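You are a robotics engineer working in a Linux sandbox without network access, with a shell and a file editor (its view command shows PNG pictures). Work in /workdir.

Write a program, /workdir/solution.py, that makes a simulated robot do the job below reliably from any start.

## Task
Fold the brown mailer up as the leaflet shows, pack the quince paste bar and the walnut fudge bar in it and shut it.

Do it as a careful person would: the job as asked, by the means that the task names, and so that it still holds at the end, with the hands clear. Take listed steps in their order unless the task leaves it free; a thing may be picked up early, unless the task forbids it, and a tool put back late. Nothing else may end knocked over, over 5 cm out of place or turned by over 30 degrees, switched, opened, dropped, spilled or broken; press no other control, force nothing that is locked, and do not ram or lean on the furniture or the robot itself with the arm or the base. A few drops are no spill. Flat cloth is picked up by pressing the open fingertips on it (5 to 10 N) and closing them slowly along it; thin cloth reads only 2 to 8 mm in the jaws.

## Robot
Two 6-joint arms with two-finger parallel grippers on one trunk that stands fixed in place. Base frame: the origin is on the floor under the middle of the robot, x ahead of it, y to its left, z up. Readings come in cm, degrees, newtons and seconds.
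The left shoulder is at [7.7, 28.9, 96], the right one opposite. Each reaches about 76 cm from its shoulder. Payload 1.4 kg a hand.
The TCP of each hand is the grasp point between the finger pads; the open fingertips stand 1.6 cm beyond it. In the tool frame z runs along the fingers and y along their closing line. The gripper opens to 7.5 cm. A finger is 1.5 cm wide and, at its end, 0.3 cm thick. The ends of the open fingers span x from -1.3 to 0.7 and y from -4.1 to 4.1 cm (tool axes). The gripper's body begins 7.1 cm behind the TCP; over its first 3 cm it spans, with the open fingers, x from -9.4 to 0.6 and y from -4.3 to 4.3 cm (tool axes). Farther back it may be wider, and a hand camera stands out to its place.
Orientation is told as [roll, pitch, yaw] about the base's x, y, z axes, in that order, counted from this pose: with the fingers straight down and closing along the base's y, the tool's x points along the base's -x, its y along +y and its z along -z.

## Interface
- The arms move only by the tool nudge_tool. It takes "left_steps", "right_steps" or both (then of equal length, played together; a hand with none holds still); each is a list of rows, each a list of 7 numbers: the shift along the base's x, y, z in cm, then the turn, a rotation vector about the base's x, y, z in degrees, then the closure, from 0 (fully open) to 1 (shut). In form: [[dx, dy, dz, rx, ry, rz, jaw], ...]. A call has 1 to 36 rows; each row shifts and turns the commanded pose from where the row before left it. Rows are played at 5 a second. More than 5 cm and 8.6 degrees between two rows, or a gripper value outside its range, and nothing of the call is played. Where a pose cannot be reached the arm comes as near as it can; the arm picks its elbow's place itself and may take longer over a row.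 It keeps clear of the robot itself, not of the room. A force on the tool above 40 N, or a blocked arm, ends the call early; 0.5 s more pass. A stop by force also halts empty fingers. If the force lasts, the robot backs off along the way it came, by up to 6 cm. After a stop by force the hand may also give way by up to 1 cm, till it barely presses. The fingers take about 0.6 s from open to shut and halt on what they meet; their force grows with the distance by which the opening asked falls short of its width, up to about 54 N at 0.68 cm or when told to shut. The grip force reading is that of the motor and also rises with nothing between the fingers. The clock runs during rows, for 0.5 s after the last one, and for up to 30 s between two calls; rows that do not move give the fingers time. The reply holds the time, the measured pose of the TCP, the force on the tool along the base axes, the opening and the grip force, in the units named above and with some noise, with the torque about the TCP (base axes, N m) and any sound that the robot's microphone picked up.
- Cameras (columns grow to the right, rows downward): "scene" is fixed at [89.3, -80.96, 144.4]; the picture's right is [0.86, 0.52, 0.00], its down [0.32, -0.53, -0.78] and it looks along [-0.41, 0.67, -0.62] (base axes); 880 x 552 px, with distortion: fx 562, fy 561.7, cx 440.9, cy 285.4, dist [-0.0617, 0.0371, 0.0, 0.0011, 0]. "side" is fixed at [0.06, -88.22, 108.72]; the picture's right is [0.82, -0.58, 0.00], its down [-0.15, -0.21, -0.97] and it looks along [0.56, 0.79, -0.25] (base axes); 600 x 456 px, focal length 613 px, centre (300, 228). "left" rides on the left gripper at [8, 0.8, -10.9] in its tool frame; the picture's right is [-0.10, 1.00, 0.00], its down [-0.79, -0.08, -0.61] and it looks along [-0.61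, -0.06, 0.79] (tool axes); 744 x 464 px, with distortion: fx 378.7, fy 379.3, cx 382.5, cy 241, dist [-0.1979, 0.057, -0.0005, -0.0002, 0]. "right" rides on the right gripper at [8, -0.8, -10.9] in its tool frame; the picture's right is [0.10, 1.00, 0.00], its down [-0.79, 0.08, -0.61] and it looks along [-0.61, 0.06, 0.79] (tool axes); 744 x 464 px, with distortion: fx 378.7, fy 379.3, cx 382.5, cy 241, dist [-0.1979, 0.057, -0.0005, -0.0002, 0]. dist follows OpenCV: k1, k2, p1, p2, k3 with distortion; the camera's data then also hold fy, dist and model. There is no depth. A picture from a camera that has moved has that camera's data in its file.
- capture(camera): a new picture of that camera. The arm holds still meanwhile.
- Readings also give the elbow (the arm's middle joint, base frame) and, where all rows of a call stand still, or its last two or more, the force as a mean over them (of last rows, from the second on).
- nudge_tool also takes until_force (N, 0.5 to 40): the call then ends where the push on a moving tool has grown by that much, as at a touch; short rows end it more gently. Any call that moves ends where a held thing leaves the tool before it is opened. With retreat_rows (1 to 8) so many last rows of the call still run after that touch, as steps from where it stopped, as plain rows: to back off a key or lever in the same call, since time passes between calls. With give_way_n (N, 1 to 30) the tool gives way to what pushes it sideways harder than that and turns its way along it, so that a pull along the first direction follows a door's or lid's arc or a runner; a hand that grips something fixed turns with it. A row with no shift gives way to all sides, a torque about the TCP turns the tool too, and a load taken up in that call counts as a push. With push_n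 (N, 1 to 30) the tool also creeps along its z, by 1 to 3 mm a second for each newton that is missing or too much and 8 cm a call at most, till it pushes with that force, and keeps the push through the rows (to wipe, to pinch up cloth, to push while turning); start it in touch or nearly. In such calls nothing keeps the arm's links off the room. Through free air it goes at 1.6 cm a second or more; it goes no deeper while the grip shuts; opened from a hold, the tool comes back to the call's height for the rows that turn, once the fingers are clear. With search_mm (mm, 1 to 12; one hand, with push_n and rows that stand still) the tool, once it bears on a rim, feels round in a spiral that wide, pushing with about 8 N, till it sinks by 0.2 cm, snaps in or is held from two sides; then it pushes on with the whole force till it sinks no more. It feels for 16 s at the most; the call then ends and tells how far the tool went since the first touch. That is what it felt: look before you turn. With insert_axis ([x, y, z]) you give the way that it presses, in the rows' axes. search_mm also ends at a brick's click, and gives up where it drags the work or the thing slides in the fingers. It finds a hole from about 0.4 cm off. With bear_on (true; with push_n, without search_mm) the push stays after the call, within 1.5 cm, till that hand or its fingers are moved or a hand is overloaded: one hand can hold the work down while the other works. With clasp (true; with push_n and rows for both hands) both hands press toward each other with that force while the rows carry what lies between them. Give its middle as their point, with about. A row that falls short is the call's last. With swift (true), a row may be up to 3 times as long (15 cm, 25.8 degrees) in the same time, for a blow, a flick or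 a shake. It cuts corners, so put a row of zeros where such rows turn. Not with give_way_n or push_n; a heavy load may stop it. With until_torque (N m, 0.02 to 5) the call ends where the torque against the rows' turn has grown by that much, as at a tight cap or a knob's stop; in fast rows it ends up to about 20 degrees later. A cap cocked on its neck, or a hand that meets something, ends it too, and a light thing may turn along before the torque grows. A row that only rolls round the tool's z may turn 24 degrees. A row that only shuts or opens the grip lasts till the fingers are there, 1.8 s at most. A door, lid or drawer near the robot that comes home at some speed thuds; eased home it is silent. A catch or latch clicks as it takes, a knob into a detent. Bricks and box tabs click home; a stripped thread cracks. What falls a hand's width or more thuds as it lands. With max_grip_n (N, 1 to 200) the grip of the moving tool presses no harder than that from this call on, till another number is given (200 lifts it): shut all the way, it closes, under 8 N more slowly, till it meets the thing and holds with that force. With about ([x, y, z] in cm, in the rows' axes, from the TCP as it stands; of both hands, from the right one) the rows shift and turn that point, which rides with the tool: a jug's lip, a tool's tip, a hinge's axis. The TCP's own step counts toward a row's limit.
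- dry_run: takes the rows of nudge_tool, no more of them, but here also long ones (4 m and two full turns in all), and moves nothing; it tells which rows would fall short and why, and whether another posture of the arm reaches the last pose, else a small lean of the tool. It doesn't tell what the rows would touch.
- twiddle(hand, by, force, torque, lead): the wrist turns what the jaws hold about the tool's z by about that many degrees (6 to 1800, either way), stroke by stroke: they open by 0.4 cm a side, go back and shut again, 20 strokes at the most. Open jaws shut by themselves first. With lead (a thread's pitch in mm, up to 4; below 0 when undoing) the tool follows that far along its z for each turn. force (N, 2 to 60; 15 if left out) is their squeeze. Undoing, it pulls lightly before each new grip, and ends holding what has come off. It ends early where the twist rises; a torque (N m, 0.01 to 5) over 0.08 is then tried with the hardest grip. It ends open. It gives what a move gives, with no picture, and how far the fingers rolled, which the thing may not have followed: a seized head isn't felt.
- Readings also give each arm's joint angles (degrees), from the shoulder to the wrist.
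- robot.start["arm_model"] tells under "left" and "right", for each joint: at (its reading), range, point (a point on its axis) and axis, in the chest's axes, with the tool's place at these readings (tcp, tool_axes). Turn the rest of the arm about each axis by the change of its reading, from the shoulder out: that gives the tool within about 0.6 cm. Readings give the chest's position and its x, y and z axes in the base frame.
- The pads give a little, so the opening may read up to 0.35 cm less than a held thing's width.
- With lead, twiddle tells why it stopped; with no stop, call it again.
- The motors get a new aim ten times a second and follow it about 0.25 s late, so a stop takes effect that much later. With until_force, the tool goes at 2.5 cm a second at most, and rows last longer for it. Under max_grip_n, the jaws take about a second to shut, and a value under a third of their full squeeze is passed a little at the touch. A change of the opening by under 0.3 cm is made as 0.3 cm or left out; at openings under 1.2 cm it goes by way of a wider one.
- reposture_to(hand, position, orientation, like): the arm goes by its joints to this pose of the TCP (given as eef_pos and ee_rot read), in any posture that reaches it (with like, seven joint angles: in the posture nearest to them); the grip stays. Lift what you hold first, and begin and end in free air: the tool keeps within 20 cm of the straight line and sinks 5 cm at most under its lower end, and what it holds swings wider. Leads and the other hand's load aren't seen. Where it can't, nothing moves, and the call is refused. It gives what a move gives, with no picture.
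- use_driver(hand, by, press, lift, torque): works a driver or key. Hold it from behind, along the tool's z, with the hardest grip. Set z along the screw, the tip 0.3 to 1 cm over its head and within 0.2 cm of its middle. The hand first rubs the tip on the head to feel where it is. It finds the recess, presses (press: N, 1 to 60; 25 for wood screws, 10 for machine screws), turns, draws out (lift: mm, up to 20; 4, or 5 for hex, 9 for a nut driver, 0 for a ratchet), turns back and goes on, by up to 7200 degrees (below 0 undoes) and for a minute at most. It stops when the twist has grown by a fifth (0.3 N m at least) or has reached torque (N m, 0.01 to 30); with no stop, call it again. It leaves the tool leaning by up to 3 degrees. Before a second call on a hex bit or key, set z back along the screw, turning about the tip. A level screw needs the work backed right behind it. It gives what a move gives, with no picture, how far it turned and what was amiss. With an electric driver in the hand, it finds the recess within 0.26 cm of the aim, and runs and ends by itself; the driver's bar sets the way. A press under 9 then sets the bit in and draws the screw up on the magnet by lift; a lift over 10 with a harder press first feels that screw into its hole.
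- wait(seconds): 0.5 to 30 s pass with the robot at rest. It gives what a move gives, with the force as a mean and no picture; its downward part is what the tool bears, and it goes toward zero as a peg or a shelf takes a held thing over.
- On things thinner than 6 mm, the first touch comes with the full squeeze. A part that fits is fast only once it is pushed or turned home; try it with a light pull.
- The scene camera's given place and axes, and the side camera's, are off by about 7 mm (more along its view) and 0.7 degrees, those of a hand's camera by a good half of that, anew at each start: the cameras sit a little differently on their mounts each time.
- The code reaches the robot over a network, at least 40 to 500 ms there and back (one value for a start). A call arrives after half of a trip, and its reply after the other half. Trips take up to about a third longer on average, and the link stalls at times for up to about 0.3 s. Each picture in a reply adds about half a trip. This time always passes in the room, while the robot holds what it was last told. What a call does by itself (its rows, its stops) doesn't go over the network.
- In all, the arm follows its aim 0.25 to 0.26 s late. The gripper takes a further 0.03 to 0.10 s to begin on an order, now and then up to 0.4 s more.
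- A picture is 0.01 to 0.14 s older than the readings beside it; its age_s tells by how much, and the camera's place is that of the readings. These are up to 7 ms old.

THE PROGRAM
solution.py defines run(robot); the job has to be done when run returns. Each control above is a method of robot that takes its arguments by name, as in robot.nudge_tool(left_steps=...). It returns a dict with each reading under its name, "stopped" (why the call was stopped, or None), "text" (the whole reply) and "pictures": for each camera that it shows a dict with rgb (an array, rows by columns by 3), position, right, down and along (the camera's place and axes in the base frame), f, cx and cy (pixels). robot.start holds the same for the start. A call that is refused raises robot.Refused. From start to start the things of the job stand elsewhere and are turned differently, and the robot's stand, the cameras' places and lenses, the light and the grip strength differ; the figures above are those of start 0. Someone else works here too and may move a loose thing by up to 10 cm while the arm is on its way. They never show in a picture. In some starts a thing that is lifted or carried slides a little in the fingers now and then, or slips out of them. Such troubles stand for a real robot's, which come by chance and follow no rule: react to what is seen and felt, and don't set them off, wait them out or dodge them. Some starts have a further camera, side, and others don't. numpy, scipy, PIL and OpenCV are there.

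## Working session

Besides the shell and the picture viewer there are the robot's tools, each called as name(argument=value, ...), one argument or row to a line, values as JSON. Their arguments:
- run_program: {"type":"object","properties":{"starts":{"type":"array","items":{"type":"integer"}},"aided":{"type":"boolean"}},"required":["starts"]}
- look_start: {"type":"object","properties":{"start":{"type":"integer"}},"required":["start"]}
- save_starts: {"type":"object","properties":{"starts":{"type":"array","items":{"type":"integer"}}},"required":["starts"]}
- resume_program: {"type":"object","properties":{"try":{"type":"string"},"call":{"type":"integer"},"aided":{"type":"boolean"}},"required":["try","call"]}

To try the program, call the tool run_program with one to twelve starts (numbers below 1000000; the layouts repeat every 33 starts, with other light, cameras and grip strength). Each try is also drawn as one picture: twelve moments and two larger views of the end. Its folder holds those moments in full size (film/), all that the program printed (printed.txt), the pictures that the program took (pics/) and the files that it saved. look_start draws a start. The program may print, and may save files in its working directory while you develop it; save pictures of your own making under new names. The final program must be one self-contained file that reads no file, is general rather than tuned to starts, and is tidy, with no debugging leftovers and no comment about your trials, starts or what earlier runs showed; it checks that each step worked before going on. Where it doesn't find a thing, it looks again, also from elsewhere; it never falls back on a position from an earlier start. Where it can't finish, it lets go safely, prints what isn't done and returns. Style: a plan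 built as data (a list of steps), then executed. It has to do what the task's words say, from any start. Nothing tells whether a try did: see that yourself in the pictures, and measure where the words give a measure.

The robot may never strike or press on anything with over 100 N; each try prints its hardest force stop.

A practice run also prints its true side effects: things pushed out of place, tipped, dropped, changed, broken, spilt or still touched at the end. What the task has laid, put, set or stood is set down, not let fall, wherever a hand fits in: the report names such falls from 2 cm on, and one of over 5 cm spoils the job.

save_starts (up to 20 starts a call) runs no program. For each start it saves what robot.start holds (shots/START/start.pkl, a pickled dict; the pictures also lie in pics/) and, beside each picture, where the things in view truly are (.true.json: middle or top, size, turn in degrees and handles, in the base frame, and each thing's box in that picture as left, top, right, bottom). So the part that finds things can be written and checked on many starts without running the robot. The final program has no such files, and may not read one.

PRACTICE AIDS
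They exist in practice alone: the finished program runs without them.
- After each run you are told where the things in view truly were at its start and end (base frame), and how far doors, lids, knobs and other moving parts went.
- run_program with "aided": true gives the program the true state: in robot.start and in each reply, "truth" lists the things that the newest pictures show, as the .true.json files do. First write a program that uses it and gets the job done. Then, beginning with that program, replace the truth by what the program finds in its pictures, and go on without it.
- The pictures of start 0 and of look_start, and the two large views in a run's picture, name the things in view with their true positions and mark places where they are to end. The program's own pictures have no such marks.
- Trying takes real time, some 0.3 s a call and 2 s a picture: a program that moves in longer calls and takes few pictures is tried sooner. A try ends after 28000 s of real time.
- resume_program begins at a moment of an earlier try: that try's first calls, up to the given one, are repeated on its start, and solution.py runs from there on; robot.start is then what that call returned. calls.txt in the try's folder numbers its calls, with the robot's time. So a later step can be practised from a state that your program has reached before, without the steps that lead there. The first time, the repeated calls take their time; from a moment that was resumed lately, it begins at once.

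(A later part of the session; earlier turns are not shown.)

```bash
cd /workdir; sed -n 561,1080p solution.py
```

```text
        return slopes

    def fit(self, pictures):
        """Fit the state to the mailer's outline. Gives it with its doubt, and how many edge points are seen and met."""
        for camera, where in self.JITTER.items():
            self.reset(where, 0, self.jitter * (0.2 if camera == "scene" else 1) * np.repeat((0.07, 0.12), 3))
        state, sure = self.state.copy(), np.linalg.inv(self.doubt)
        views = [(picture, self.camera_slope(picture, state)) for picture in pictures]
        for reach in (48, 32, 20, 12, 8, 5, 4, 3):
            poses, edges = self.poses(state), []
            for picture, camera_slope in views:
                picture.place = self.camera_place(picture, state)
                points, owners, pixels, normals = silhouette(picture, poses)
                slopes = self.edge_slopes(picture, camera_slope, poses, points, owners, normals)
                leeway = np.minimum(reach, 3 + 3 * np.sqrt(((slopes @ self.doubt) * slopes).sum(1)))
                edges.append((slopes, *find_edges(picture.card, pixels, normals, leeway)))
            slopes, offsets, clear, found = map(np.concatenate, zip(*edges))
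            start = state.copy()
            for softness in np.geomspace(max(1, reach / 2), max(0.8, reach / 10), 6):
                misses = offsets - slopes @ (state - start)
                weights = found / (1 + (misses / softness) ** 2) / max(2, reach / 4) ** 2
                evidence = (slopes.T * weights) @ slopes
                state = start + np.linalg.solve(sure + evidence,
                                                slopes.T @ (weights * offsets) + sure @ (self.state - start))
        return state, np.linalg.inv(sure + evidence), clear.sum(), (found & (abs(misses) < 2)).sum()

    def scanned(self, pictures, state):
        """A copy of this belief, with each crease tried at all its angles and set where its edges are clearly seen."""
        trial, state, angles = copy(self), state.copy(), np.arange(-48, 150, 2.0)
        trial.state, trial.doubt = self.state.copy(), self.doubt.copy()
        for crease in self.loose:
            poses, index = self.poses(state), self.index(crease)
            scores = sum(edge_scores(picture, poses, crease, angles - state[index]) for picture in pictures)
            surprise = (angles - self.angle(crease)) / max(2, self.spread(crease))
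            best = np.argmax(scores - np.minimum(surprise ** 2 / 2, 14))
            if scores[best] > 4 and (self.spread(crease) > 2.5 or abs(surprise[best]) > 4):
                trial.guess(crease, angles[best], 2.5)
                state[index] = angles[best]
        return trial

    def learn(self, pictures):
        """Take up what the pictures show, if the mailer's outline is met in them."""
        state, doubt, seen, met = self.fit(pictures)
        if self.loose and met > 0.3 * seen:
            state, doubt, seen, met = self.scanned(pictures, state).fit(pictures)
        if met < max(50, 0.52 * seen):
            return False
        self.accept(state, doubt)
        return True

    def accept(self, state, doubt):
        self.state, self.doubt = state, (doubt + doubt.T) / 2
        for name, arm in self.arms.items():
            arm.flaws = state[self.FLAWS[name]].copy()

    def see_fingertips(self, picture):
        """Learn how a hand's camera sits on its mount from where it shows the two fingertips."""
        mount = np.arange(len(self.state))[self.FLAWS[picture.camera]][12:]
        for side in (-1, 1):
            corner = carry(picture.arm.reading, (0.62, side * (picture.arm.opening / 2 + 0.1), 1.58))
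            expected = picture.project(corner, picture.reading @ shifted(self.state[mount]))
            seen = find_fingertip(picture, expected)
            if seen is None:
                continue
            slopes = np.zeros((2, len(self.state)))
            for i, change in zip(mount, 0.1 * np.eye(6)):
                moved = picture.project(corner, picture.reading @ shifted(self.state[mount] + change))
                slopes[:, i] = 10 * (moved - expected)
            doubt = slopes @ self.doubt @ slopes.T + 2.5 ** 2 * np.eye(2)
            if (seen - expected) @ np.linalg.solve(doubt, seen - expected) < 12:
                gain = self.doubt @ slopes.T @ np.linalg.inv(doubt)
                self.accept(self.state + gain @ (seen - expected), self.doubt - gain @ slopes @ self.doubt)


def silhouette(picture, poses):
    """The mailer's edges that stand against the background: points, panels, pixels and outward normals."""
    points, owners, alongs, outs = [], [], [], []
    for (name, panel), face in product(PANELS.items(), (-1, 1)):
        axes, rim = poses[name][:3, :3], carry(poses[name], panel.rim + UP * face * BOARD / 2)
        out, sight = np.cross(panel.along, UP) @ axes.T, rim - picture.place[:3, 3]
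        keep = ((sight * out).sum(1) * (sight @ axes[:, 2] * face) < 0) & (sight @ picture.place[:3, 2] > 3)
        points.append(rim[keep])
        owners += [name] * keep.sum()
        alongs.append(panel.along[keep] @ axes.T)
        outs.append(out[keep] + axes[:, 2] * face)
    points, alongs, outs = np.vstack(points), np.vstack(alongs), np.vstack(outs)
    pixels = picture.project(points)
    normals = unit(picture.project(points + 0.05 * alongs) - pixels) @ [[0, 1], [-1, 0]]
    normals *= np.sign(((picture.project(points + 0.05 * outs) - pixels) * normals).sum(1, keepdims=True))
    free = sample(picture.outline(poses), pixels[:, None] + normals[:, None] * [[2.5], [4.5]], 1).max(1) < 0.5
    return points[free], np.array(owners)[free], pixels[free], normals[free]


def edge_scores(picture, poses, crease, turns):
    """For each further turn of a crease, how well the edges that it carries are seen, against card or background."""
    moving = [name for name in PANELS if crease in hangs_on(name)]
    pivot, axis = carry(poses[crease], PANELS[crease].pivot), poses[crease][:3, :3] @ PANELS[crease].axis
    spins = np.array([turn(axis * angle) for angle in turns])
    rims = np.concatenate([carry(poses[name], panel.rim + [0 * panel.along, 0.9 * panel.along,
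                                                           0.8 * np.cross(UP, panel.along)])[:, ::2]
                           for name, panel in PANELS.items() if name in moving], 1)
    points, ahead, within = (rims[:, None] - pivot) @ spins.swapaxes(1, 2) + pivot
    eye, hidden = picture.place[:3, 3], False
    for name, panel in PANELS.items():
        eyes, seen = (((eye - pivot) @ spins + pivot)[:, None], rims[0]) if name in moving else (eye, points)
        flatten = np.linalg.inv(poses[name])
        hidden = hidden | panel.hides(carry(flatten, eyes), carry(flatten, seen))
    pixels = picture.project(points)
    along = picture.project(ahead) - pixels
    across = pixels + np.arange(-3, 4)[:, None, None, None] * (unit(along) @ [[0, 1], [-1, 0]])
    shade, card = sample(picture.shade, across, np.nan), sample(picture.card, across, np.nan)
    step = np.maximum(abs(shade[2:] - shade[:-2]) / 0.15 * np.minimum(1, 1.5 * card.max(0)),
                      abs(card[2:] - card[:-2]) / 0.35)
    edge = (np.minimum(step, 1) * vec(0.6, 0.9, 1, 0.9, 0.6)[:, None, None]).max(0)
    bare = sample(picture.card, picture.project(within), np.nan) < 0.25
    facing = abs((unit(np.cross(ahead - points, within - points)) * unit(points - eye)).sum(-1))
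    weights = np.minimum(1, np.linalg.norm(along, axis=-1) / 6) * np.minimum(1, facing / 0.25) * ~hidden
    scores = np.nansum((edge - 0.35 - 0.5 * bare) * weights, 1)
    return np.where(points[..., 2].min(1) > TABLE - 0.8, scores, -np.inf)


def find_edges(card, pixels, normals, leeway):
    """Along each normal, the offset of the likeliest step from card to background; whether in view; whether found."""
    reach = int(leeway.max(initial=1)) + 5
    steps = np.arange(-reach, reach + 1)
    line = sample(card, pixels[:, None] + steps[:, None] * normals[:, None], np.nan)
    drop = (line[:, :-6] + line[:, 1:-5] + line[:, 2:-4] - line[:, 4:-2] - line[:, 5:-1] - line[:, 6:]) / 3
    steps, rows = steps[3:-3], np.arange(len(pixels))
    clear = np.isfinite(drop[:, reach - 3])
    drop = np.nan_to_num(drop)
    best = np.argmax(drop * np.clip(1 - 0.4 * (steps / leeway[:, None]) ** 2, 0, 1), 1).clip(1, len(steps) - 2)
    before, peak, after = drop[rows, best - 1], drop[rows, best], drop[rows, best + 1]
    offsets = steps[best] + np.clip(0.5 * (before - after) / np.minimum(before - 2 * peak + after, -1e-3), -1, 1)
    return offsets, clear, (peak > 0.35) & (abs(offsets) <= leeway)


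def find_fingertip(picture, expected):
    """The top of the dark finger near a pixel, or None."""
    x, y = (expected - 25).astype(int)
    patch = picture.smooth[y:y + 60, x:x + 51].max(2)
    dark, behind = np.percentile(patch[50:], 15), np.percentile(patch[:8], 20)
    _, labels = cv2.connectedComponents((patch < (dark + behind) / 2).astype(np.uint8))
    rows, columns = np.nonzero(labels == np.bincount(labels[-1][labels[-1] > 0], minlength=2).argmax())
    if behind < dark + 35 or not len(rows) or rows.min() == 0 or np.ptp(columns[rows <= rows.min() + 3]) > 12:
        return None
    return vec(x + columns[rows <= rows.min() + 2].mean(), y + rows.min() - 0.5)


# ---------------------------------------------------------------- moving

class Body:
    """The robot with what it believes: moves the hands to true poses and takes pictures."""

    def __init__(self, robot):
        self.robot = robot
        self.arms = {name: Arm(name, robot.start) for name in HANDS}
        self.belief = Belief(self.arms)
        self.sounds, self.pictures = [], []
        self.depth = None               # how far from the robot the blank is to be folded
        self.bars = {}                  # each bar's place as last seen
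        self.done = set()               # what was heard or felt to be done

    def read(self, reply):
        for arm in self.arms.values():
            arm.read(reply)
        self.sounds.append(reply.get("heard", ""))

    def heard(self, sound):
        return sound in "".join(self.sounds)

    def wait(self, seconds):
        self.read(self.robot.wait(seconds=seconds))

    def picture(self, camera):
        reply = self.robot.capture(camera=camera)
        self.sounds.append(reply.get("heard", ""))
        return Picture(camera, reply["pictures"][camera], self.belief)

    def look(self, *cameras, shift=0.6, yaw=2.0):
        """Fit the belief to new pictures, searching if the mailer is not where it was. Gives how far it moved."""
        belief, before = self.belief, self.belief.place.copy()
        self.pictures = [self.picture(camera) for camera in ("scene",) + (cameras or HANDS)]
        belief.loosen(shift, yaw)
        if not belief.learn(self.pictures):
            belief.find(self.pictures, (14, 14, 45), (2, 2, 9))
            if not belief.learn(self.pictures):
                belief.reset(Belief.PLACE, before, (2, 2, 5))
                raise Trouble("the mailer is not to be seen")
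        return np.linalg.norm((belief.place - before) * (1, 1, 0.2))

    def regain(self):
        """A stop or a row that falls short shifts the robot's command: set it anew. The hands must be in free air."""
        for arm in self.arms.values():
            if np.linalg.norm(arm.tip(arm.aim.at) - arm.aim.point) > 0.6:
                tilt = Rotation.from_matrix(arm.command[:3, :3] @ FINGERS_DOWN).as_euler("xyz", degrees=True)
                self.read(self.robot.reposture_to(hand=arm.name, position=arm.command[:3, 3].tolist(),
                                                  orientation=tilt.tolist(), like=np.insert(arm.asked, 2, 0).tolist()))

    def reaches(self, routes, margin=2.5):
        for hand, route in routes.items():
            arm = self.arms[hand]
            joints = arm.posture(route[0])[0]
            for aim in route:
                joints, miss = arm.solve(aim, joints)
                ahead, _, height = carry(aim.pose(), CAMERA)
                cramped = ahead < np.interp(height, (85, 90), (20, 17))     # the camera would meet the trunk
                stretched = joints[2] < 32
                if miss > 0.05 or abs(joints - arm.limits).min() < margin or cramped or stretched:
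                    return False
        return True

    def travel(self, aims, pace=3.5, rest=0):
        """Go through free air, turning the tools the way round that their wrists allow; straight, where that can be."""
        def route(arm, aim, straight):
            last, vias = arm.posture(aim)[0], []
            for share in np.linspace(0, 1, 5 if straight else 9)[1:-1]:
                joints = arm.goal + (last - arm.goal) * share
                tool = arm.foot(arm.flaws) @ arm.chain(joints + arm.flaws[:6])[0]
                via = replace(arm.aim.toward(aim, share), axes=tool[:3, :3])
                joints, miss = arm.solve(via, joints)
                if not straight or miss > 0.1 or abs(joints - arm.limits).min() < 6:
                    via = replace(via, point=carry(tool, via.at))
                vias.append(via)
            return vias + [aim]

        try:
            self.move({hand: route(self.arms[hand], aim, True) for hand, aim in aims.items()}, pace, rest)
        except OutOfReach:
            self.move({hand: route(self.arms[hand], aim, False) for hand, aim in aims.items()}, pace, rest)

    def move(self, routes, pace=2.0, rest=0, **options):
        """Take hands through their aims in step with each other, by `pace` cm a row, and slow down at the end."""
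        routes = {hand: [route] if isinstance(route, Aim) else route for hand, route in routes.items()}
        arms = [self.arms[hand] for hand in routes]
        saved = [(arm.aim, arm.goal, arm.lead) for arm in arms]
        commands, legs = [], list(zip(*routes.values()))
        try:
            for number, leg in enumerate(legs, 1):
                count = max(rows_between(arm.aim, aim, pace) for arm, aim in zip(arms, leg))
                shares = np.arange(1, count + 1) / count
                for share in np.r_[shares[:-1], 1 - 0.25 / count, 1] if number == len(legs) else shares:
                    aims = [arm.aim.toward(aim, share) for arm, aim in zip(arms, leg)]
                    commands.append([(arm.command_for(aim), aim.jaw) for arm, aim in zip(arms, aims)])
                for arm, aim in zip(arms, leg):
                    arm.aim = aim
        except OutOfReach:
            for arm, state in zip(arms, saved):
                arm.aim, arm.goal, arm.lead = state
            raise
        self.play(arms, commands + commands[-1:] * rest, **options)

    def set_jaws(self, hand, opening):
        """Ask for an opening in one step: on something thin, how far it falls short of its width sets the squeeze."""
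        arm = self.arms[hand]
        arm.aim = replace(arm.aim, jaw=closure(opening))
        self.play([arm], [[(arm.asked, arm.aim.jaw)]] * 4, max_grip_n=200)

    def play(self, arms, commands, **options):
        """Send the hands' commands as rows, in as few calls as they fit in."""
        rows, states = {f"{arm.name}_steps": [] for arm in arms}, []
        for command in commands:
            goals = [arm.chain(joints)[0] for arm, (joints, _) in zip(arms, command)]
            steps = [np.r_[goal[:3, 3] - arm.command[:3, 3], turn_between(arm.command[:3, :3], goal[:3, :3])]
                     for arm, goal in zip(arms, goals)]
            parts = 1 + int(max(max(np.linalg.norm(step[:3]) / 4.9, np.linalg.norm(step[3:]) / 8.4) for step in steps))
            for arm, step, goal, (joints, jaw) in zip(arms, steps, goals, command):
                arm.command, arm.asked, arm.jaw = goal, joints, float(np.clip(jaw, 0, 1))
                rows[f"{arm.name}_steps"] += [[*(step / parts).tolist(), arm.jaw]] * parts
            states += [[(arm.command, arm.asked) for arm in arms]] * parts
        played, missed = 0, 0
        while played < len(states):
            reply = self.robot.nudge_tool(**{key: own[played:played + 36] for key, own in rows.items()}, **options)
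            short = next((reply[key] for key in reply if "out of reach" in key), "")
            last_row = re.search(r"row (\d+).*short by ([\d.]+)", short)
            played += int(last_row[1]) if last_row else 36
            missed += float(last_row[2]) if last_row else 0
            if reply["stopped"] or missed > 1.5:
                self.take_stop(reply, {} if reply["stopped"] else dict(zip(arms, states[played - 1])))
                if "held thing left" in str(reply["stopped"]):
                    return
                raise Trouble(f"the move was cut short ({reply['stopped'] or short})")
            self.read(reply)

    def take_stop(self, reply, short_row):
        """A row that falls short stays the command; after any other stop, both hands' commands are where they are."""
        for arm in short_row or self.arms.values():
            arm.asked = short_row[arm][1] if short_row else np.array(reply[f"{arm.name}_joint angles"])[JOINTS]
            arm.read(reply)
            arm.command = short_row[arm][0] if short_row else arm.reading
            arm.aim_here()
        self.read(reply)

    def trace(self, routes, pace=0.5, rest=0, leeway=4.0, most=(4, 4, 2.5)):
        """Push hands from aim to aim, and after each aim make up for what they fell short of it, up to `most`."""
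        leads = {hand: np.zeros(3) for hand in routes}
        for aims in zip(*routes.values()):
            self.move({hand: aim.moved(leads[hand], aim.force) for hand, aim in zip(routes, aims)}, pace, rest)
            for hand, aim in zip(routes, aims):
                miss = aim.point - self.arms[hand].tip(aim.at)
                if np.linalg.norm(miss) > leeway:
                    raise Trouble(f"the {hand} hand has strayed from its way")
                leads[hand] = np.clip(leads[hand] + 0.8 * miss, -vec(*most), most)

    def at(self, u, v, z):
        """A point given in the mailer's axes."""
        return carry(self.belief.poses()["floor"], (u, v, z))

    def way(self, u, v, z):
        """A direction given in the mailer's axes."""
        return turn(UP * self.belief.place[2]) @ vec(u, v, z)

    def panel(self, name, angles=()):
        """A panel's pose, with some creases at other angles than they are believed to be."""
        return panel_poses(self.belief.place, [dict(angles).get(c, self.belief.angle(c)) for c in CREASES])[name]

    def local(self, point):
        return carry(np.linalg.inv(self.belief.poses()["floor"]), point)


def rows_between(first, second, pace):
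    distance = np.linalg.norm(carry(first.pose(), second.at) - second.point)
    twist = np.linalg.norm(turn_between(first.axes, second.axes))
    return int(np.ceil(max(distance / pace, twist / 7, np.linalg.norm(second.force - first.force) / 4,
                           abs(second.jaw - first.jaw) * 3, 0.1)))


def leaning(lean, toward, camera):
    """A tool that leans from upright toward one level direction, with its camera toward another."""
    upright = np.stack([unit(camera), np.cross(-UP, unit(camera)), -UP], 1)
    return turn(np.cross(UP, unit(toward)) * lean) @ upright


def bearing(degrees):
    return vec(cos(degrees), sin(degrees), 0)


def pad(axes, toward, opening=FULL_OPENING):
    """The inner corner of the fingertip that lies toward a direction, in the tool's axes."""
    return TIP + (0, np.sign(axes[:, 1] @ toward) * opening / 2, 0)


def level(vector):
    return vector * (1, 1, 0)


def withdrawn(aim, distance):
    return aim.moved(-distance * aim.axes[:, 2])


def viewpoint(target, direction, distance, rise):
    """The aim at which a hand's camera sees a target, clear of the open fingers, from this direction and rise."""
    tool = leaning(70 - rise, direction, direction)
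    return Aim(target + distance * (cos(rise) * direction + sin(rise) * UP) + tool @ (TIP - CAMERA), tool, 0)


# ---------------------------------------------------------------- looking round

VIEWS = ((115, 45, 42), (135, 44, 52), (85, 38, 50))        # bearing, distance and rise of the hands' cameras


def watching(body, hand, side, distance, rise):
    """The aim from which a hand's camera overlooks the mailer."""
    middle, way = np.clip(body.at(0, 0, 3), (40, -10, 0), (47, 10, 100)), bearing(-SIDE[hand] * side)
    return viewpoint(middle + 4 * way, way, distance, rise)


def stand_back(body):
    """Take both hands clear of the mailer and look at it, from one side after another till it is seen."""
    for view in VIEWS:
        with suppress(Trouble):
            body.travel({hand: watching(body, hand, *view) for hand in HANDS}, rest=1)
            body.regain()
            return body.look()
    raise Trouble("the mailer is not to be seen")


def survey(body):
    """Find the flat blank on the table, and from close views of it learn the errors of the arms and cameras."""
    belief = body.belief
    for side, distance, rise in VIEWS:
        body.travel({hand: viewpoint(vec(44, 0, TABLE), bearing(-SIDE[hand] * side), distance + 7, rise)
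                     for hand in HANDS}, rest=1)
        pictures = [body.picture(camera) for camera in ("scene",) + HANDS]
        belief.reset(Belief.PLACE, (43, 0, 0), 1)
        belief.find(pictures, (21, 30, 180), (3, 3, 10))
        if belief.learn(pictures):
            break
    else:
        raise Trouble("the mailer is not to be seen")
    body.depth = np.clip(belief.place[0] - 3, 38, 43)
    middle = np.clip(body.at(0, 6, 0), (38, -4, 0), (46, 4, 100))
    for x, y, z, lean, toward, camera in ((-4, 15, 14, 5, 0, 180), (-2, 12, 10, 40, 90, 180), (2, 14, 9, 30, 160, 200),
                                          (0, 16, 15, 15, 90, 100), (-3, 13, 9, 35, 100, 110)):
        body.travel({hand: Aim(middle + (x, -s * y, z), leaning(lean, bearing(-s * toward), bearing(-s * camera)), 0)
                     for hand, s in SIDE.items()}, rest=2)
        pictures = [body.picture(hand) for hand in HANDS]
        for picture in pictures:
            belief.see_fingertips(picture)
        if not belief.learn(pictures):
            body.look()
    body.done.add("survey")


# ---------------------------------------------------------------- handling the card

FIN = vec(-1.8, 0, 0.45)        # a point on the sloping edge of the fingers, on the side away from the camera
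# Pairs of places on the blank's rim between which two fingertips can hold it, in both orders and on both halves:
# for each place u, v and the bearing from which it is open.
NOOKS = [[(s * u, v, 90 - s * (90 - way)) for u, v, way in pair[::order]] for s, order, pair in product(
    (1, -1), (1, -1), ([(14.7, 6.3, 45), (-14.7, -6.3, 225)], [(10.2, 12.2, 20), (-10.2, 12.2, 160)],
                       [(10.2, 12.2, 20), (-14.7, -6.3, 225)], [(8.6, 22.6, 35), (-14.7, -6.3, 225)],
                       [(0, 28.4, 90), (0, -11.6, -90)]))]
EAR_FOLDED = 70
AHEAD = vec(1, 0, 0)
FACING = vec(41, 0, -90)        # the mailer's place once its front and back wall stand: lid away from the robot


def hand_toward(direction):
    return "left" if direction[1] > 0 else "right"


def homeward(body, hand, point):
    return unit(level(body.arms[hand].points[0] - point))


def ease_off(body, shifts):
    """Take the push off hands where they have got to, and draw them away."""
    routes = {}
    for hand, shift in shifts.items():
        arm = body.arms[hand]
        here = replace(arm.aim, point=arm.tip(arm.aim.at))
        routes[hand] = [here.moved(0.1 * unit(shift)), here.moved(shift)]
    body.move(routes)


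def crosswise(body):
    """Where the flat blank is to lie: with its lid to the left or to the right, whichever is nearer."""
    yaw = 180 * round(body.belief.place[2] / 180)
    return vec(body.depth, -9 * cos(yaw), yaw)


def slide_routes(place, motion, nooks, lean):
    """The aims of two fingertips that stand on the table and carry the flat blank along between two of its nooks."""
    floors = [panel_poses(place + motion * share, [])["floor"] for share in np.linspace(0, 1, 7)]
    points = np.array([carry(floor, [(u, v, 0) for u, v, _ in nooks]) for floor in floors])
    routes = {}
    for hand, nook, own, other in zip(HANDS, nooks, points.swapaxes(0, 1), points.swapaxes(0, 1)[::-1]):
        inwards, ways, out = unit(other - own), unit(np.gradient(own, axis=0)), bearing(place[2] + nook[2])
        backs = np.cross(UP, inwards) * SIDE[hand]
        tools = [leaning(np.interp(point[0], (28, 56), (3, lean)), back, back) for point, back in zip(own, backs)]
        if own[:, 0].min() < 28:        # the camera is turned aside, where it has no room toward the robot
            tools = [leaning(30, bearing(-90 * SIDE[hand]), bearing(-90 * SIDE[hand]))] * len(own)
        aims = [Aim(point + 0.2 * inward + 0.7 * abs(tool[2, 0]) * UP, tool, 1, 4.5 * inward + 2 * way - 3 * UP)
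                for point, tool, inward, way in zip(own, tools, inwards, ways)]
        routes[hand] = [aims[0].moved(2 * out + 7 * UP), aims[0].moved(2 * out + 0.7 * UP),
                        aims[0].moved(2 * out, -3 * UP), aims[0].moved(0, -4 * out - 3 * UP)] + aims
    return routes


def slide_blank(body):
    """Take the flat blank between two fingertips, and slide and turn it as far toward its place as they reach."""
    place = body.belief.place.copy()
    gap = crosswise(body) - place

    def skew(routes):
        """How far the fingertips stand behind one another, at the worst; too near the robot counts as well."""
        left, right = (np.array([aim.point for aim in routes[hand]]) for hand in HANDS)
        return np.degrees(np.arccos(unit(left - right)[:, 1].min())) + 8 * max(0, near - np.r_[left, right][:, 0].min())

    for near, share, lean in product((29, 24), (1, 0.8, 0.6, 0.4, 0.2), (15, 30)):
        choices = sorted((slide_routes(place, gap * share, nooks, lean) for nooks in NOOKS), key=skew)
        routes = next((routes for routes in choices if skew(routes) < 48 and body.reaches(routes)), None)
        if routes:
            break
    else:
        raise Trouble("the mailer is out of reach")
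    body.travel({hand: route[0] for hand, route in routes.items()})
    if body.look() > 1:
        raise Trouble("the mailer has been moved")
    body.move({hand: route[1] for hand, route in routes.items()}, pace=2.5)
    body.move({hand: route[2:4] for hand, route in routes.items()}, pace=0.6, rest=1)
    body.trace({hand: route[4:] for hand, route in routes.items()}, pace=1, most=(0.6, 0.6, 0.3))
    ease_off(body, {hand: 6 * UP - level(route[-1].force) / 4 for hand, route in routes.items()})
    body.belief.state[Belief.PLACE] += gap * share
    body.belief.loosen(1.5, 5)


def hold_down(body, hand, point, tool, press=18):
    down = Aim(point, tool, 1)
    body.move({hand: [withdrawn(down, 7), withdrawn(down, 0.7)]}, pace=3)
    body.move({hand: down.moved(0, -press * UP)}, pace=0.6)


def against_holder(body, hand, aims, **options):
    """Take one hand through its aims while the other holds the mailer down and takes up half the sideways push."""
    hold = body.arms[OTHER[hand]].aim
    body.move({hand: aims, OTHER[hand]: [hold.moved(0, hold.force * UP - level(aim.force) / 2) for aim in aims]},
              **options)


def spot(name, reach, along, depth=0.0):
    """A point of the flat blank: from a panel's hinge outward, along the hinge, and below the panel's middle."""
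    panel = PANELS[name]
    return panel.pivot + panel.out * reach + panel.axis * along - UP * depth


def springback(name, angle):
    """The moment with which a crease resists being folded slowly."""
    return PANELS[name].stiffness * min(angle, 0.35 * angle + 12)


def edge_tool(out, lean, dip=0, yaw=0):
    """A tool whose jaws close across an edge: it dips on its camera's side, leans outward and swings that side out."""
    camera = np.cross(out, UP) * -np.sign(out[1])
    return turn(np.cross(camera, out) * yaw) @ turn(np.cross(UP, out) * lean) @ leaning(dip, camera, camera)


def meet_edge(body, hand, push):
    """Set a fingertip on the table beside a flat panel and slide it up to the edge that it is to push on."""
    out = -unit(level(push.force))
```

```bash
cd /workdir; sed -n 1081,1480p solution.py
```

```text
    body.travel({hand: push.moved(1.5 * out + 7 * UP)})
    body.move({hand: push.moved(1.2 * out + 0.7 * UP)}, pace=3)
    route = [push.moved(1.2 * out, -2 * UP), push.moved(0, -2 * UP - 5 * out),
             push.moved(0, level(push.force) - 2 * UP)]
    against_holder(body, hand, route, pace=0.5)


def wedge_up(body, hand, name, u, opening=3.4):
    """Get a finger under a flat panel and raise it till its crease has given.

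    The fingertip rocks on the table while its high corner presses on the panel's edge and takes that along.
    Then the finger leans back, so that its low corner goes into the gap.
    """
    panel, jaw = PANELS[name], closure(opening)
    out, edge = body.way(*panel.out), vec(u, 0, 0) + panel.out * (panel.hinge + panel.reach)

    def rocking(lean, dip, yaw, push):
        tool = edge_tool(out, lean, dip, yaw)
        height = abs(tool[2]) @ (1.3, 0.3, 0)
        return Aim(body.at(*edge) + height * UP, tool, jaw, -2 * UP - push * out, pad(tool, out, opening) - (0.7, 0, 0))

    def lifting(angle):
        tool, push = edge_tool(out, 45), 0.5 + 2 * springback(name, min(angle, 15)) / panel.reach
        point = carry(body.panel(name, {name: angle}), edge)
        return Aim(point, tool, jaw, push * (UP - out), pad(tool, out, opening) - (0, 0, 1.3))

    meet_edge(body, hand, rocking(10, 0, 14, 8))
    poses = [(10, 0, 14, 8), (10, 24, 14, 8), (28, 24, 4, 8), (45, 18, 0, 4)]
    against_holder(body, hand, [rocking(*now) for pair in zip(poses, poses[1:]) for now in np.linspace(*pair, 12)[1:]])
    against_holder(body, hand, [lifting(angle) for angle in range(11, 47, 7)], pace=0.25, rest=8)
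    free = lifting(24)
    against_holder(body, hand, [free.moved(0), free.moved(3 * out), free.moved(6 * out + 5 * UP)], pace=1.5)
    body.belief.guess(name, 18, 8)


def pry_flap(body, hand, opening=3.4):
    """Press a finger against a side flap's edge and raise it by friction, till the inner wall's crease has given."""
    arm, name, out = body.arms[hand], f"{hand} inner wall", body.way(SIDE[hand], 0, 0)

    def prying(curl, push):
        place, tool = body.panel(name, flap(hand, 0, curl)), edge_tool(out, 15 - curl / 2)
        force = place[:3, :3] @ (-SIDE[hand] * push, 0, 1 + min(curl, 26) / 20)
        return Aim(carry(place, (SIDE[hand] * 22, 0, 0.1)), tool, closure(opening), force, pad(tool, out, opening))

    def overshoot(aim):
        return (aim.point - arm.tip(aim.at)) @ out

    for _ in range(2):      # once more, if the finger slips off early
        meet_edge(body, hand, prying(0, 8))
        start, lift = overshoot(prying(0, 8)), 0
        for curl in np.linspace(0, 44, 7):
            goal = prying(curl, np.interp(curl, (30, 44), (8, 6.5)))
            against_holder(body, hand, [goal.moved(lift * UP, goal.force)], pace=0.15, rest=12 * (curl == 44))
            if overshoot(goal) > start + 0.8:
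                break
            lift = np.clip(lift + 0.5 * (goal.point - arm.tip(goal.at))[2], -1, 1.2)
        here = replace(arm.aim, point=arm.tip(arm.aim.at))
        against_holder(body, hand, [here.moved(shift) for shift in (0.5 * out, 2 * out, 4.5 * out + 6 * UP)], pace=1.5)
        if curl == 44:
            break
    for crease in hangs_on(name)[:2]:
        body.belief.guess(crease, 11, 6)


def open_gap(body, creases, least, action):
    """Work on a flat panel till it stays far enough off the table for a fingertip to go under it."""
    for _ in range(3):
        if sum(map(body.belief.angle, creases)) < least:
            action()
            body.look()
    if sum(map(body.belief.angle, creases)) < 0.75 * least:
        raise Trouble(f"the {creases[-1]} does not come off the table")


def pressing(body, name, angles, point, tool, extra=0.0):
    """The aim at which a shut fingertip holds a panel, and the creases that it hangs on, at these angles."""
    place = body.panel(name, angles)
    force = springback(name, angles[name]) / ((point - PANELS[name].pivot) @ PANELS[name].out) + extra
    return Aim(carry(place, point), tool, 1, place[:3, 2] * force)


def near_side(body):
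    """The sign of u on the robot's side, when the mailer lies crosswise."""
    return -np.sign(body.way(1, 0, 0)[0])


def wall_aims(body, name, angles, reach=4.6, **options):
    """The aims at which a fingertip holds the front or the back wall at these angles."""
    panel = PANELS[name]
    point = spot(name, reach, 3 * near_side(body) * panel.axis[0], 0.4)
    tool = leaning(55, body.way(*panel.out), -AHEAD)
    return [pressing(body, name, {name: angle}, point, tool, **options) for angle in angles]


def slip_under(body, hand, name, u, depth):
    """Slide a shut fingertip along the table under the raised edge of a panel."""
    panel = PANELS[name]
    out = body.way(*panel.out)
    low = Aim(body.at(u, 0, 0.3) + out * (panel.hinge + panel.reach), leaning(55, out, -AHEAD), 1)
    body.move({hand: [low.moved(2 * out + 2 * UP), low.moved(1.5 * out, -1.5 * UP)]}, pace=1.5)
    body.trace({hand: [low.moved(-share * depth * out, -3 * out) for share in (0.3, 0.7, 1)]})


def overfold_wall(body, hand, name, angles):
    """Push a wall past upright and hold it there till its crease has given."""
    body.belief.guess(name, 68, 10)
    body.trace({hand: wall_aims(body, name, (*angles, 120, 120))})
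    body.wait(3)
    body.move({hand: [aim.moved(0) for aim in wall_aims(body, name, (80, 50))]})


def raise_front_wall(body):
    body.belief.settle()
    back, u = body.way(0, 1, 0), 3 * near_side(body)
    hand, tool = hand_toward(-back), leaning(25, back, -AHEAD)
    body.travel({OTHER[hand]: Aim(body.at(u, 5, 10), tool, 1)})
    hold_down(body, OTHER[hand], body.at(u, 1, BOARD), tool)
    open_gap(body, ["front wall"], 9, partial(wedge_up, body, hand, "front wall", u))
    slip_under(body, hand, "front wall", u, 1.8)
    overfold_wall(body, hand, "front wall", (25, 45, 65, 85, 105))
    ease_off(body, {hand: -6 * back + 5 * UP, OTHER[hand]: 3 * back + 9 * UP})


def raise_back_wall(body):
    """Lift the lid by its tuck flap till the back wall stays off the table, then get behind that wall and raise it."""
    back, u = body.way(0, 1, 0), 3 * near_side(body)
    hand, holding, tool = hand_toward(back), leaning(32, -back, -AHEAD), leaning(55, back, -AHEAD)
    holder = OTHER[hand]

    def around(radius, angle):
        return Aim(body.at(u, 5.65 + radius * cos(angle), radius * sin(angle)), tool, 1)

    body.travel({holder: Aim(body.at(0, -6, 13), holding, 1),
                 hand: Aim(body.at(0, 32, 12), leaning(15, back, -AHEAD), 0.55)})
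    lying = body.belief.angle("back wall") < 20
    if lying and body.belief.angle("tuck flap") < 9:
        body.move({holder: Aim(body.at(0, 10, 9), holding, 1)}, pace=3)
        hold_down(body, holder, body.at(u, 16.5, BOARD), holding)
        open_gap(body, ["tuck flap"], 9, partial(wedge_up, body, hand, "tuck flap", u))
        ease_off(body, {holder: 8 * UP})
    hold_down(body, holder, body.at(u, 0, BOARD), holding)
    body.belief.guess("back wall", 45, 20)
    if lying:
        radius = np.interp(body.belief.angle("tuck flap"), (20, 55), (19.7, 16.8))
        slip_under(body, hand, "tuck flap", u, 22.7 - radius)
        body.move({hand: [around(radius - angle / 90, angle) for angle in range(10, 101, 15)]}, pace=1.2, rest=8)
        body.move({hand: [around(20, 80), around(24, 55)]}, pace=2.5)
    body.move({hand: [around(25, 30), around(17, 11)]}, pace=2.5)
    body.trace({hand: [around(9, 19)]})
    overfold_wall(body, hand, "back wall", (40, 55, 70, 85, 105))
    ease_off(body, {hand: 5 * back + 1 * UP, holder: -3 * back + 9 * UP})
    body.move({hand: body.arms[hand].aim.moved(14 * back + 5 * UP)}, pace=3)
    body.belief.guess("lid", 0, 5)


def squeeze_walls(body, angle=148):
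    """Fold the front and the back wall toward each other, so far that they spring back to upright."""
    walls = {hand_toward(body.way(*PANELS[name].out)): name for name in ("front wall", "back wall")}
    outs = {hand: body.way(*PANELS[name].out) for hand, name in walls.items()}
    firsts = {hand: wall_aims(body, name, [body.belief.angle(name)], 5.3)[0] for hand, name in walls.items()}
    body.travel({hand: aim.moved((17 if walls[hand] == "back wall" else 8) * outs[hand] + 6 * UP)
                 for hand, aim in firsts.items()})
    body.move({hand: [aim.moved(4 * outs[hand]), aim.moved(outs[hand])] for hand, aim in firsts.items()})
    routes = {}
    for hand, name in walls.items():
        routes[hand] = [aim.moved(0, level(aim.force) * 0.3 - UP) for aim in wall_aims(body, name, (80, 95), 4.9)]
        routes[hand] += [aim.moved(0, aim.force * 0.7) for aim in wall_aims(body, name, (108, 120), 4.9)]
        routes[hand] += wall_aims(body, name, [131], 4.9)
        routes[hand] += wall_aims(body, name, [141], 4.9, extra=6) + wall_aims(body, name, [angle] * 3, 4.9, extra=13)
    body.trace(routes, rest=2, leeway=1.8)
    body.wait(4)
    body.move({hand: [aim.moved(0, aim.force * share)
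                      for aim, share in zip(wall_aims(body, name, (120, 95, 70)), (0.6, 0.1, 0))]
               for hand, name in walls.items()}, pace=1)
    body.move({hand: body.arms[hand].aim.moved(9 * outs[hand] + 3 * UP) for hand in HANDS})
    for name in walls.values():
        body.belief.guess(name, 87, 6)
    for hand in HANDS:
        body.belief.guess(f"{hand} front ear", -7, 10)
        body.belief.guess(f"{hand} back ear", -15, 12)
    body.belief.guess("lid", -6, 5)
    body.belief.loosen(1.5, 4)


def gap_to(body, goal):
    return np.r_[goal[:2] - body.belief.place[:2], wrap(goal[2] - body.belief.place[2])]


def turn_by_front_wall(body):
    """Pinch the standing front wall and turn the mailer to face the robot, as far as the wrist allows."""
    place, wall, gap = body.belief.place.copy(), body.panel("front wall"), gap_to(body, FACING)
    hand = hand_toward(body.at(0, -20, 0))
    grip, floor = carry(wall, spot("front wall", 2.6, 0)), body.panel("floor")
    upright = wall[:3, :3] @ PANELS["front wall"].out

    def stroke(side, share):
        across = side * wall[:3, 0]
        start = pose(grip, np.stack([across, np.cross(-upright, across), -upright], 1))
        places = [panel_poses(place + gap * part, [])["floor"] @ np.linalg.inv(floor) @ start
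                  for part in np.linspace(0, share, 7)]
        return [Aim(there[:3, 3], there[:3, :3], 1) for there in places]

    side, share = next((side, share) for share in np.linspace(1, 0, 11) for side in (1, -1)
                       if body.reaches({hand: stroke(side, share)}, margin=8))
    route = stroke(side, share)
    start = replace(route[0], jaw=0.6)
    body.travel({hand: start.moved(9 * upright)})
    body.move({hand: start})
    body.move({hand: route[0]}, rest=4, max_grip_n=15)
    body.move({hand: route[1:]}, pace=1)
    end = replace(route[-1], jaw=0.6)
    body.move({hand: [end, end]}, rest=2)
    body.move({hand: end.moved(9 * UP)})
    body.belief.state[Belief.PLACE] += gap * share
    body.belief.loosen(1, 4)
    for name in ("front wall", "back wall"):
        body.belief.guess(name, body.belief.angle(name) - 2, 3)


def in_box(hand, out=15, back=28, roll=0):
    """A tool that leans to its own side and toward the robot, its camera turned from the robot toward that side."""
    up = unit(vec(-np.tan(np.radians(back)), -SIDE[hand] * np.tan(np.radians(out)), 1))
    return leaning(np.degrees(np.arccos(up[2])), level(up), bearing(180 + SIDE[hand] * roll))


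def fold_ear(body, hand, wall, angle=146):
    """Sweep an ear inward past square. The fingertip pushes low, so that the ear's wall is swayed little."""
    name, end = f"{hand} {wall} ear", 1 if wall == "back" else -1

    def aim(now, reach, height):
        back = np.interp(now, (30, 90), (10, 20) if wall == "back" else (20, 5))
        point = vec(SIDE[hand] * (9 + reach), end * (5.65 + height), -0.25)
        push = pressing(body, name, {name: now}, point, in_box(hand, 30, back, -72))
        return push.moved(0, push.force - UP * np.linalg.norm(push.force) * 0.6 * (now > 80))

    first = aim(body.belief.angle(name) - 25, 4.4, 2.2).moved(0)
    outside = first.moved(body.way(SIDE[hand] * 6, 0, 0))
    body.move({hand: [outside.moved(8 * UP), outside, first]}, pace=2)
    path = [(10, 4.4, 2.2), (40, 4.3, 2.4), (70, 4, 2.8), (95, 3.7, 2.6), (115, 3.7, 2.1), (132, 3.7, 1.7)]
    body.trace({hand: [aim(*step) for step in path + [(angle, 3.7, 1.3)] * 3]}, rest=1)
    body.move({hand: [aim(now, 3.7, 1.5).moved(0, -push * UP) for now, push in ((115, 1), (90, 0), (65, 0))]}, pace=1)
    body.move({hand: body.arms[hand].aim.moved(body.way(SIDE[hand] * 6, 0, 4))})
    body.belief.guess(name, 85, 10)


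def fold_ears(body, hand):
    body.travel({hand: Aim(body.at(SIDE[hand] * 20, 0, 13), in_box(hand, 30, 5, -72), 1)})
    hold_floor(body, OTHER[hand])
    for wall in ("front", "back"):
        if body.belief.angle(f"{hand} {wall} ear") < EAR_FOLDED:
            fold_ear(body, hand, wall)
            body.belief.guess(f"{wall} wall", min(body.belief.angle(f"{wall} wall"), 81), 4)
    leave_floor(body, OTHER[hand])


def flap(hand, rise, curl):
    """The crease angles of a side flap whose outer wall has risen and whose inner wall has curled so far."""
    return {f"{hand} outer wall": rise, f"{hand} wall top": curl / 2, f"{hand} inner wall": curl / 2}


def astride(body, hand, lean, back=25):
    """A tool whose jaws close across a side wall, leaning outward and toward the robot."""
    front = body.way(0, -1, 0)
    return turn(np.cross(UP, body.way(SIDE[hand], 0, 0)) * lean) @ leaning(back, front, front)


def roll_aims(body, hand, path):
    """Aims for the inner fingertip on a side flap. Where no opening is given, the outer one backs the outer wall."""
    name, out, aims = f"{hand} inner wall", body.way(SIDE[hand], 0, 0), []
    for rise, curl, reach, lean, opening in path:
        tool = astride(body, hand, lean, np.interp(lean, (30, 55), (25, 12)))
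        push = pressing(body, name, flap(hand, rise, curl), spot(name, reach, 0, 0.2) - (0, 1, 0), tool)
        if opening is None:
            opening = (9.55 - abs(body.local(push.point)[0])) / cos(lean)
            push.force = push.force * UP - 2 * out
        aims.append(replace(push, jaw=closure(opening), at=pad(tool, -out, opening)))
    return aims


def straighten_walls(body, hand):
    """Nudge the front and the back wall upright: leaning, they hold their ears too high for a flap to roll over."""
    out, back = body.way(SIDE[hand], 0, 0), body.way(0, 1, 0)
    touch = Aim(body.at(SIDE[hand] * 7.5, -6.2, 3.2), in_box(hand, 30, 20, -72), 1)
    body.travel({hand: touch.moved(-3.5 * back + 8 * UP)})
    body.move({hand: [touch.moved(-3.5 * back), touch.moved(0, 2 * back)]}, pace=1.5, rest=6)
    body.move({hand: [touch.moved(-1.5 * back), touch.moved(-3 * back + 11 * UP)]}, pace=1.5)
    touch = Aim(body.at(SIDE[hand] * 7.8, 6.5, 2.8), astride(body, hand, 50, 0), 1)
    way_in = [touch.moved(11 * out + 3 * back + 5 * UP), touch.moved(8 * out + 4.5 * back), touch.moved(4.5 * back)]
    body.travel({hand: touch.moved(10 * out - 8 * back + 12 * UP)})
    body.move({hand: way_in}, pace=2.5)
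    body.move({hand: touch.moved(0, -2 * back)}, pace=1, rest=6)
    body.move({hand: [touch.moved(1.5 * back), touch.moved(8 * out + 2 * back), touch.moved(12 * out + 8 * UP)]})
    for name in ("front wall", "back wall"):
        body.belief.guess(name, 86, 4)


def hold_floor(body, hand):
    tool = in_box(hand, 10, 24)
    body.travel({hand: Aim(body.at(SIDE[hand] * 4, -5, 13), tool, 1)})
    hold_down(body, hand, body.at(SIDE[hand] * 2, -0.3, BOARD), tool)


def leave_floor(body, hand):
    ease_off(body, {hand: -12 * in_box(hand, 10, 24)[:, 2]})
    body.move({hand: body.arms[hand].aim.moved(body.way(SIDE[hand] * 14, 0, 0))}, pace=3)


def roll_flap(body, hand):
    """Roll a side flap up, over the ears and down into the box.

    Once the outer wall stands, the fingertip shoves close above the narrow top: only there does the top's crease give.
    """
    arm, out, creases = body.arms[hand], body.way(SIDE[hand], 0, 0), list(flap(hand, 0, 0))
    giving = np.clip(sum(map(body.belief.angle, creases[1:])), 8, 26) + 27
    rising = [(10, 28, 4.4, 55, 0), (30, 40, 4.4, 55, 0), (50, 48, 3.8, 45, 3), (70, 54, 3, 35, 6)]
    shoving = [(90, giving, 1.3, 32, 6.6), (90, giving + 18, 1.5, 30, 6.6)]
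    over = [(90, 85, 1.9, 24, 5), (90, 105, 1.9, 16, None), (90, 120, 2.2, 8, None)]
    aims = [aim.moved(0, aim.force - shove * out) for path, shove in ((rising, 0), (shoving, 2.5), (over, 0))
            for aim in roll_aims(body, hand, path)]
    low = Aim(body.at(SIDE[hand] * 21.5, -1, 0.4), astride(body, hand, 55, 12), 1)
    body.travel({hand: low.moved(4 * out + 6 * UP)})
    body.move({hand: low.moved(2.5 * out + UP)}, pace=1.5)
    body.move({hand: [low.moved(2 * out), low.moved(-0.8 * out), aims[0]]}, pace=0.5)
    if (arm.tip(arm.aim.at) - arm.aim.point) @ out > 0.8:
        for name in creases[1:]:
            body.belief.guess(name, 0, 1)
        raise Trouble(f"the fingertip does not get under the {hand} side flap")
    for name, angle, spread in zip(creases, (52, 50, 12), (8, 3, 15)):      # where it springs to, should it slip
        body.belief.guess(name, angle, spread)
    body.trace({hand: aims}, most=(2, 2, 1.5))
    if (arm.tip(arm.aim.at) - aims[-1].point) @ out > 0.9:
        raise Trouble(f"the {hand} side flap does not roll over")
    leave_floor(body, OTHER[hand])
    body.trace({hand: roll_aims(body, hand, [(90, *step, 0, None) for step in ((135, 3), (149, 4), (156, 5.2))])})


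def across_wall(body, hand, height, opening, push=0):
    """The aim at which the outer finger lies against a side wall and the other is inside the box."""
    middle = min(9, 9.6 - opening / 2)
    return Aim(body.at(SIDE[hand] * middle, -1, height), astride(body, hand, 0), closure(opening), -push * UP)


def close_wall(body, hand):
    """Squeeze a rolled flap low down, till its tabs have slid over the floor to their slots."""
    arm, out = body.arms[hand], body.way(SIDE[hand], 0, 0)
    body.move({hand: across_wall(body, hand, 1.3, arm.opening + 0.2)})
    body.move({hand: across_wall(body, hand, 1.3, 0.6)}, pace=0.4, rest=4, max_grip_n=200)
    if arm.opening > 1:
        body.set_jaws(hand, 0.1)
    if not 0.7 < arm.opening < 1.25:
        raise Trouble(f"the {hand} side wall does not close")
    body.belief.state[Belief.PLACE] += out * (out @ (arm.tip() - arm.aim.point))
    for name, angle in zip(flap(hand, 0, 0), (89.6, 75, 104)):
        body.belief.guess(name, angle, 3)


def stroke_wall(body, hand):
    """Stroke a doubled wall down till its tabs click. The grip is sought at which the pads just slide."""
    arm, opening = body.arms[hand], 0.8
    for _ in range(5):
        body.set_jaws(hand, 1.7)
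        if body.heard("click"):
            break
        body.move({hand: across_wall(body, hand, 2.9, 1.7)}, rest=1)
        body.set_jaws(hand, opening)
        for push in (14, 18, 22, 25):
            body.move({hand: across_wall(body, hand, 2.9, opening, push)}, rest=3)
            slid = arm.tip()[2] < TABLE + 1.7
            if slid or body.heard("click"):
                break
        body.move({hand: replace(arm.aim, point=arm.tip()).moved(0)})
        opening += -0.04 if slid else 0.03
    body.move({hand: replace(across_wall(body, hand, 2.5, 0), jaw=0.3 if body.heard("click") else 0)}, rest=2)
    body.move({hand: withdrawn(arm.aim, 10)})


def press_wall(body, hand):
    """Lay the fingers' sloping edges on a double wall and press its tabs home."""
    out = body.way(SIDE[hand], 0, 0)
    top = Aim(body.at(SIDE[hand] * 8.8, -0.6, 6.4), leaning(38, out, -out), 0.45, at=FIN)
    body.travel({hand: top.moved(3 * UP + out)})
    body.move({hand: [top.moved(0.5 * UP), top.moved(0, -18 * UP)]}, pace=1, rest=8)
    body.move({hand: [top, top.moved(5 * UP + 4 * out)]})


def fold_side(body, hand):
    """Fold a side flap over its ears into a double wall."""
    belief, creases = body.belief, list(flap(hand, 0, 0))

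    def doubled():
        outer, top, inner = map(belief.angle, creases)
        return outer > 82 and top + inner > 160

    if doubled():
        body.travel({hand: across_wall(body, hand, 11, 4.4).moved(body.way(SIDE[hand] * 0.8, -4, 0))})
        body.move({hand: across_wall(body, hand, 1.3, 4.4).moved(body.way(SIDE[hand] * 0.8, 0, 0))})
    else:
        hold_floor(body, OTHER[hand])
        leaning_out = min(belief.angle("front wall"), belief.angle("back wall")) < 82
        if f"{OTHER[hand]} lock" not in body.done and (belief.angle(creases[0]) < 20 or leaning_out):
```

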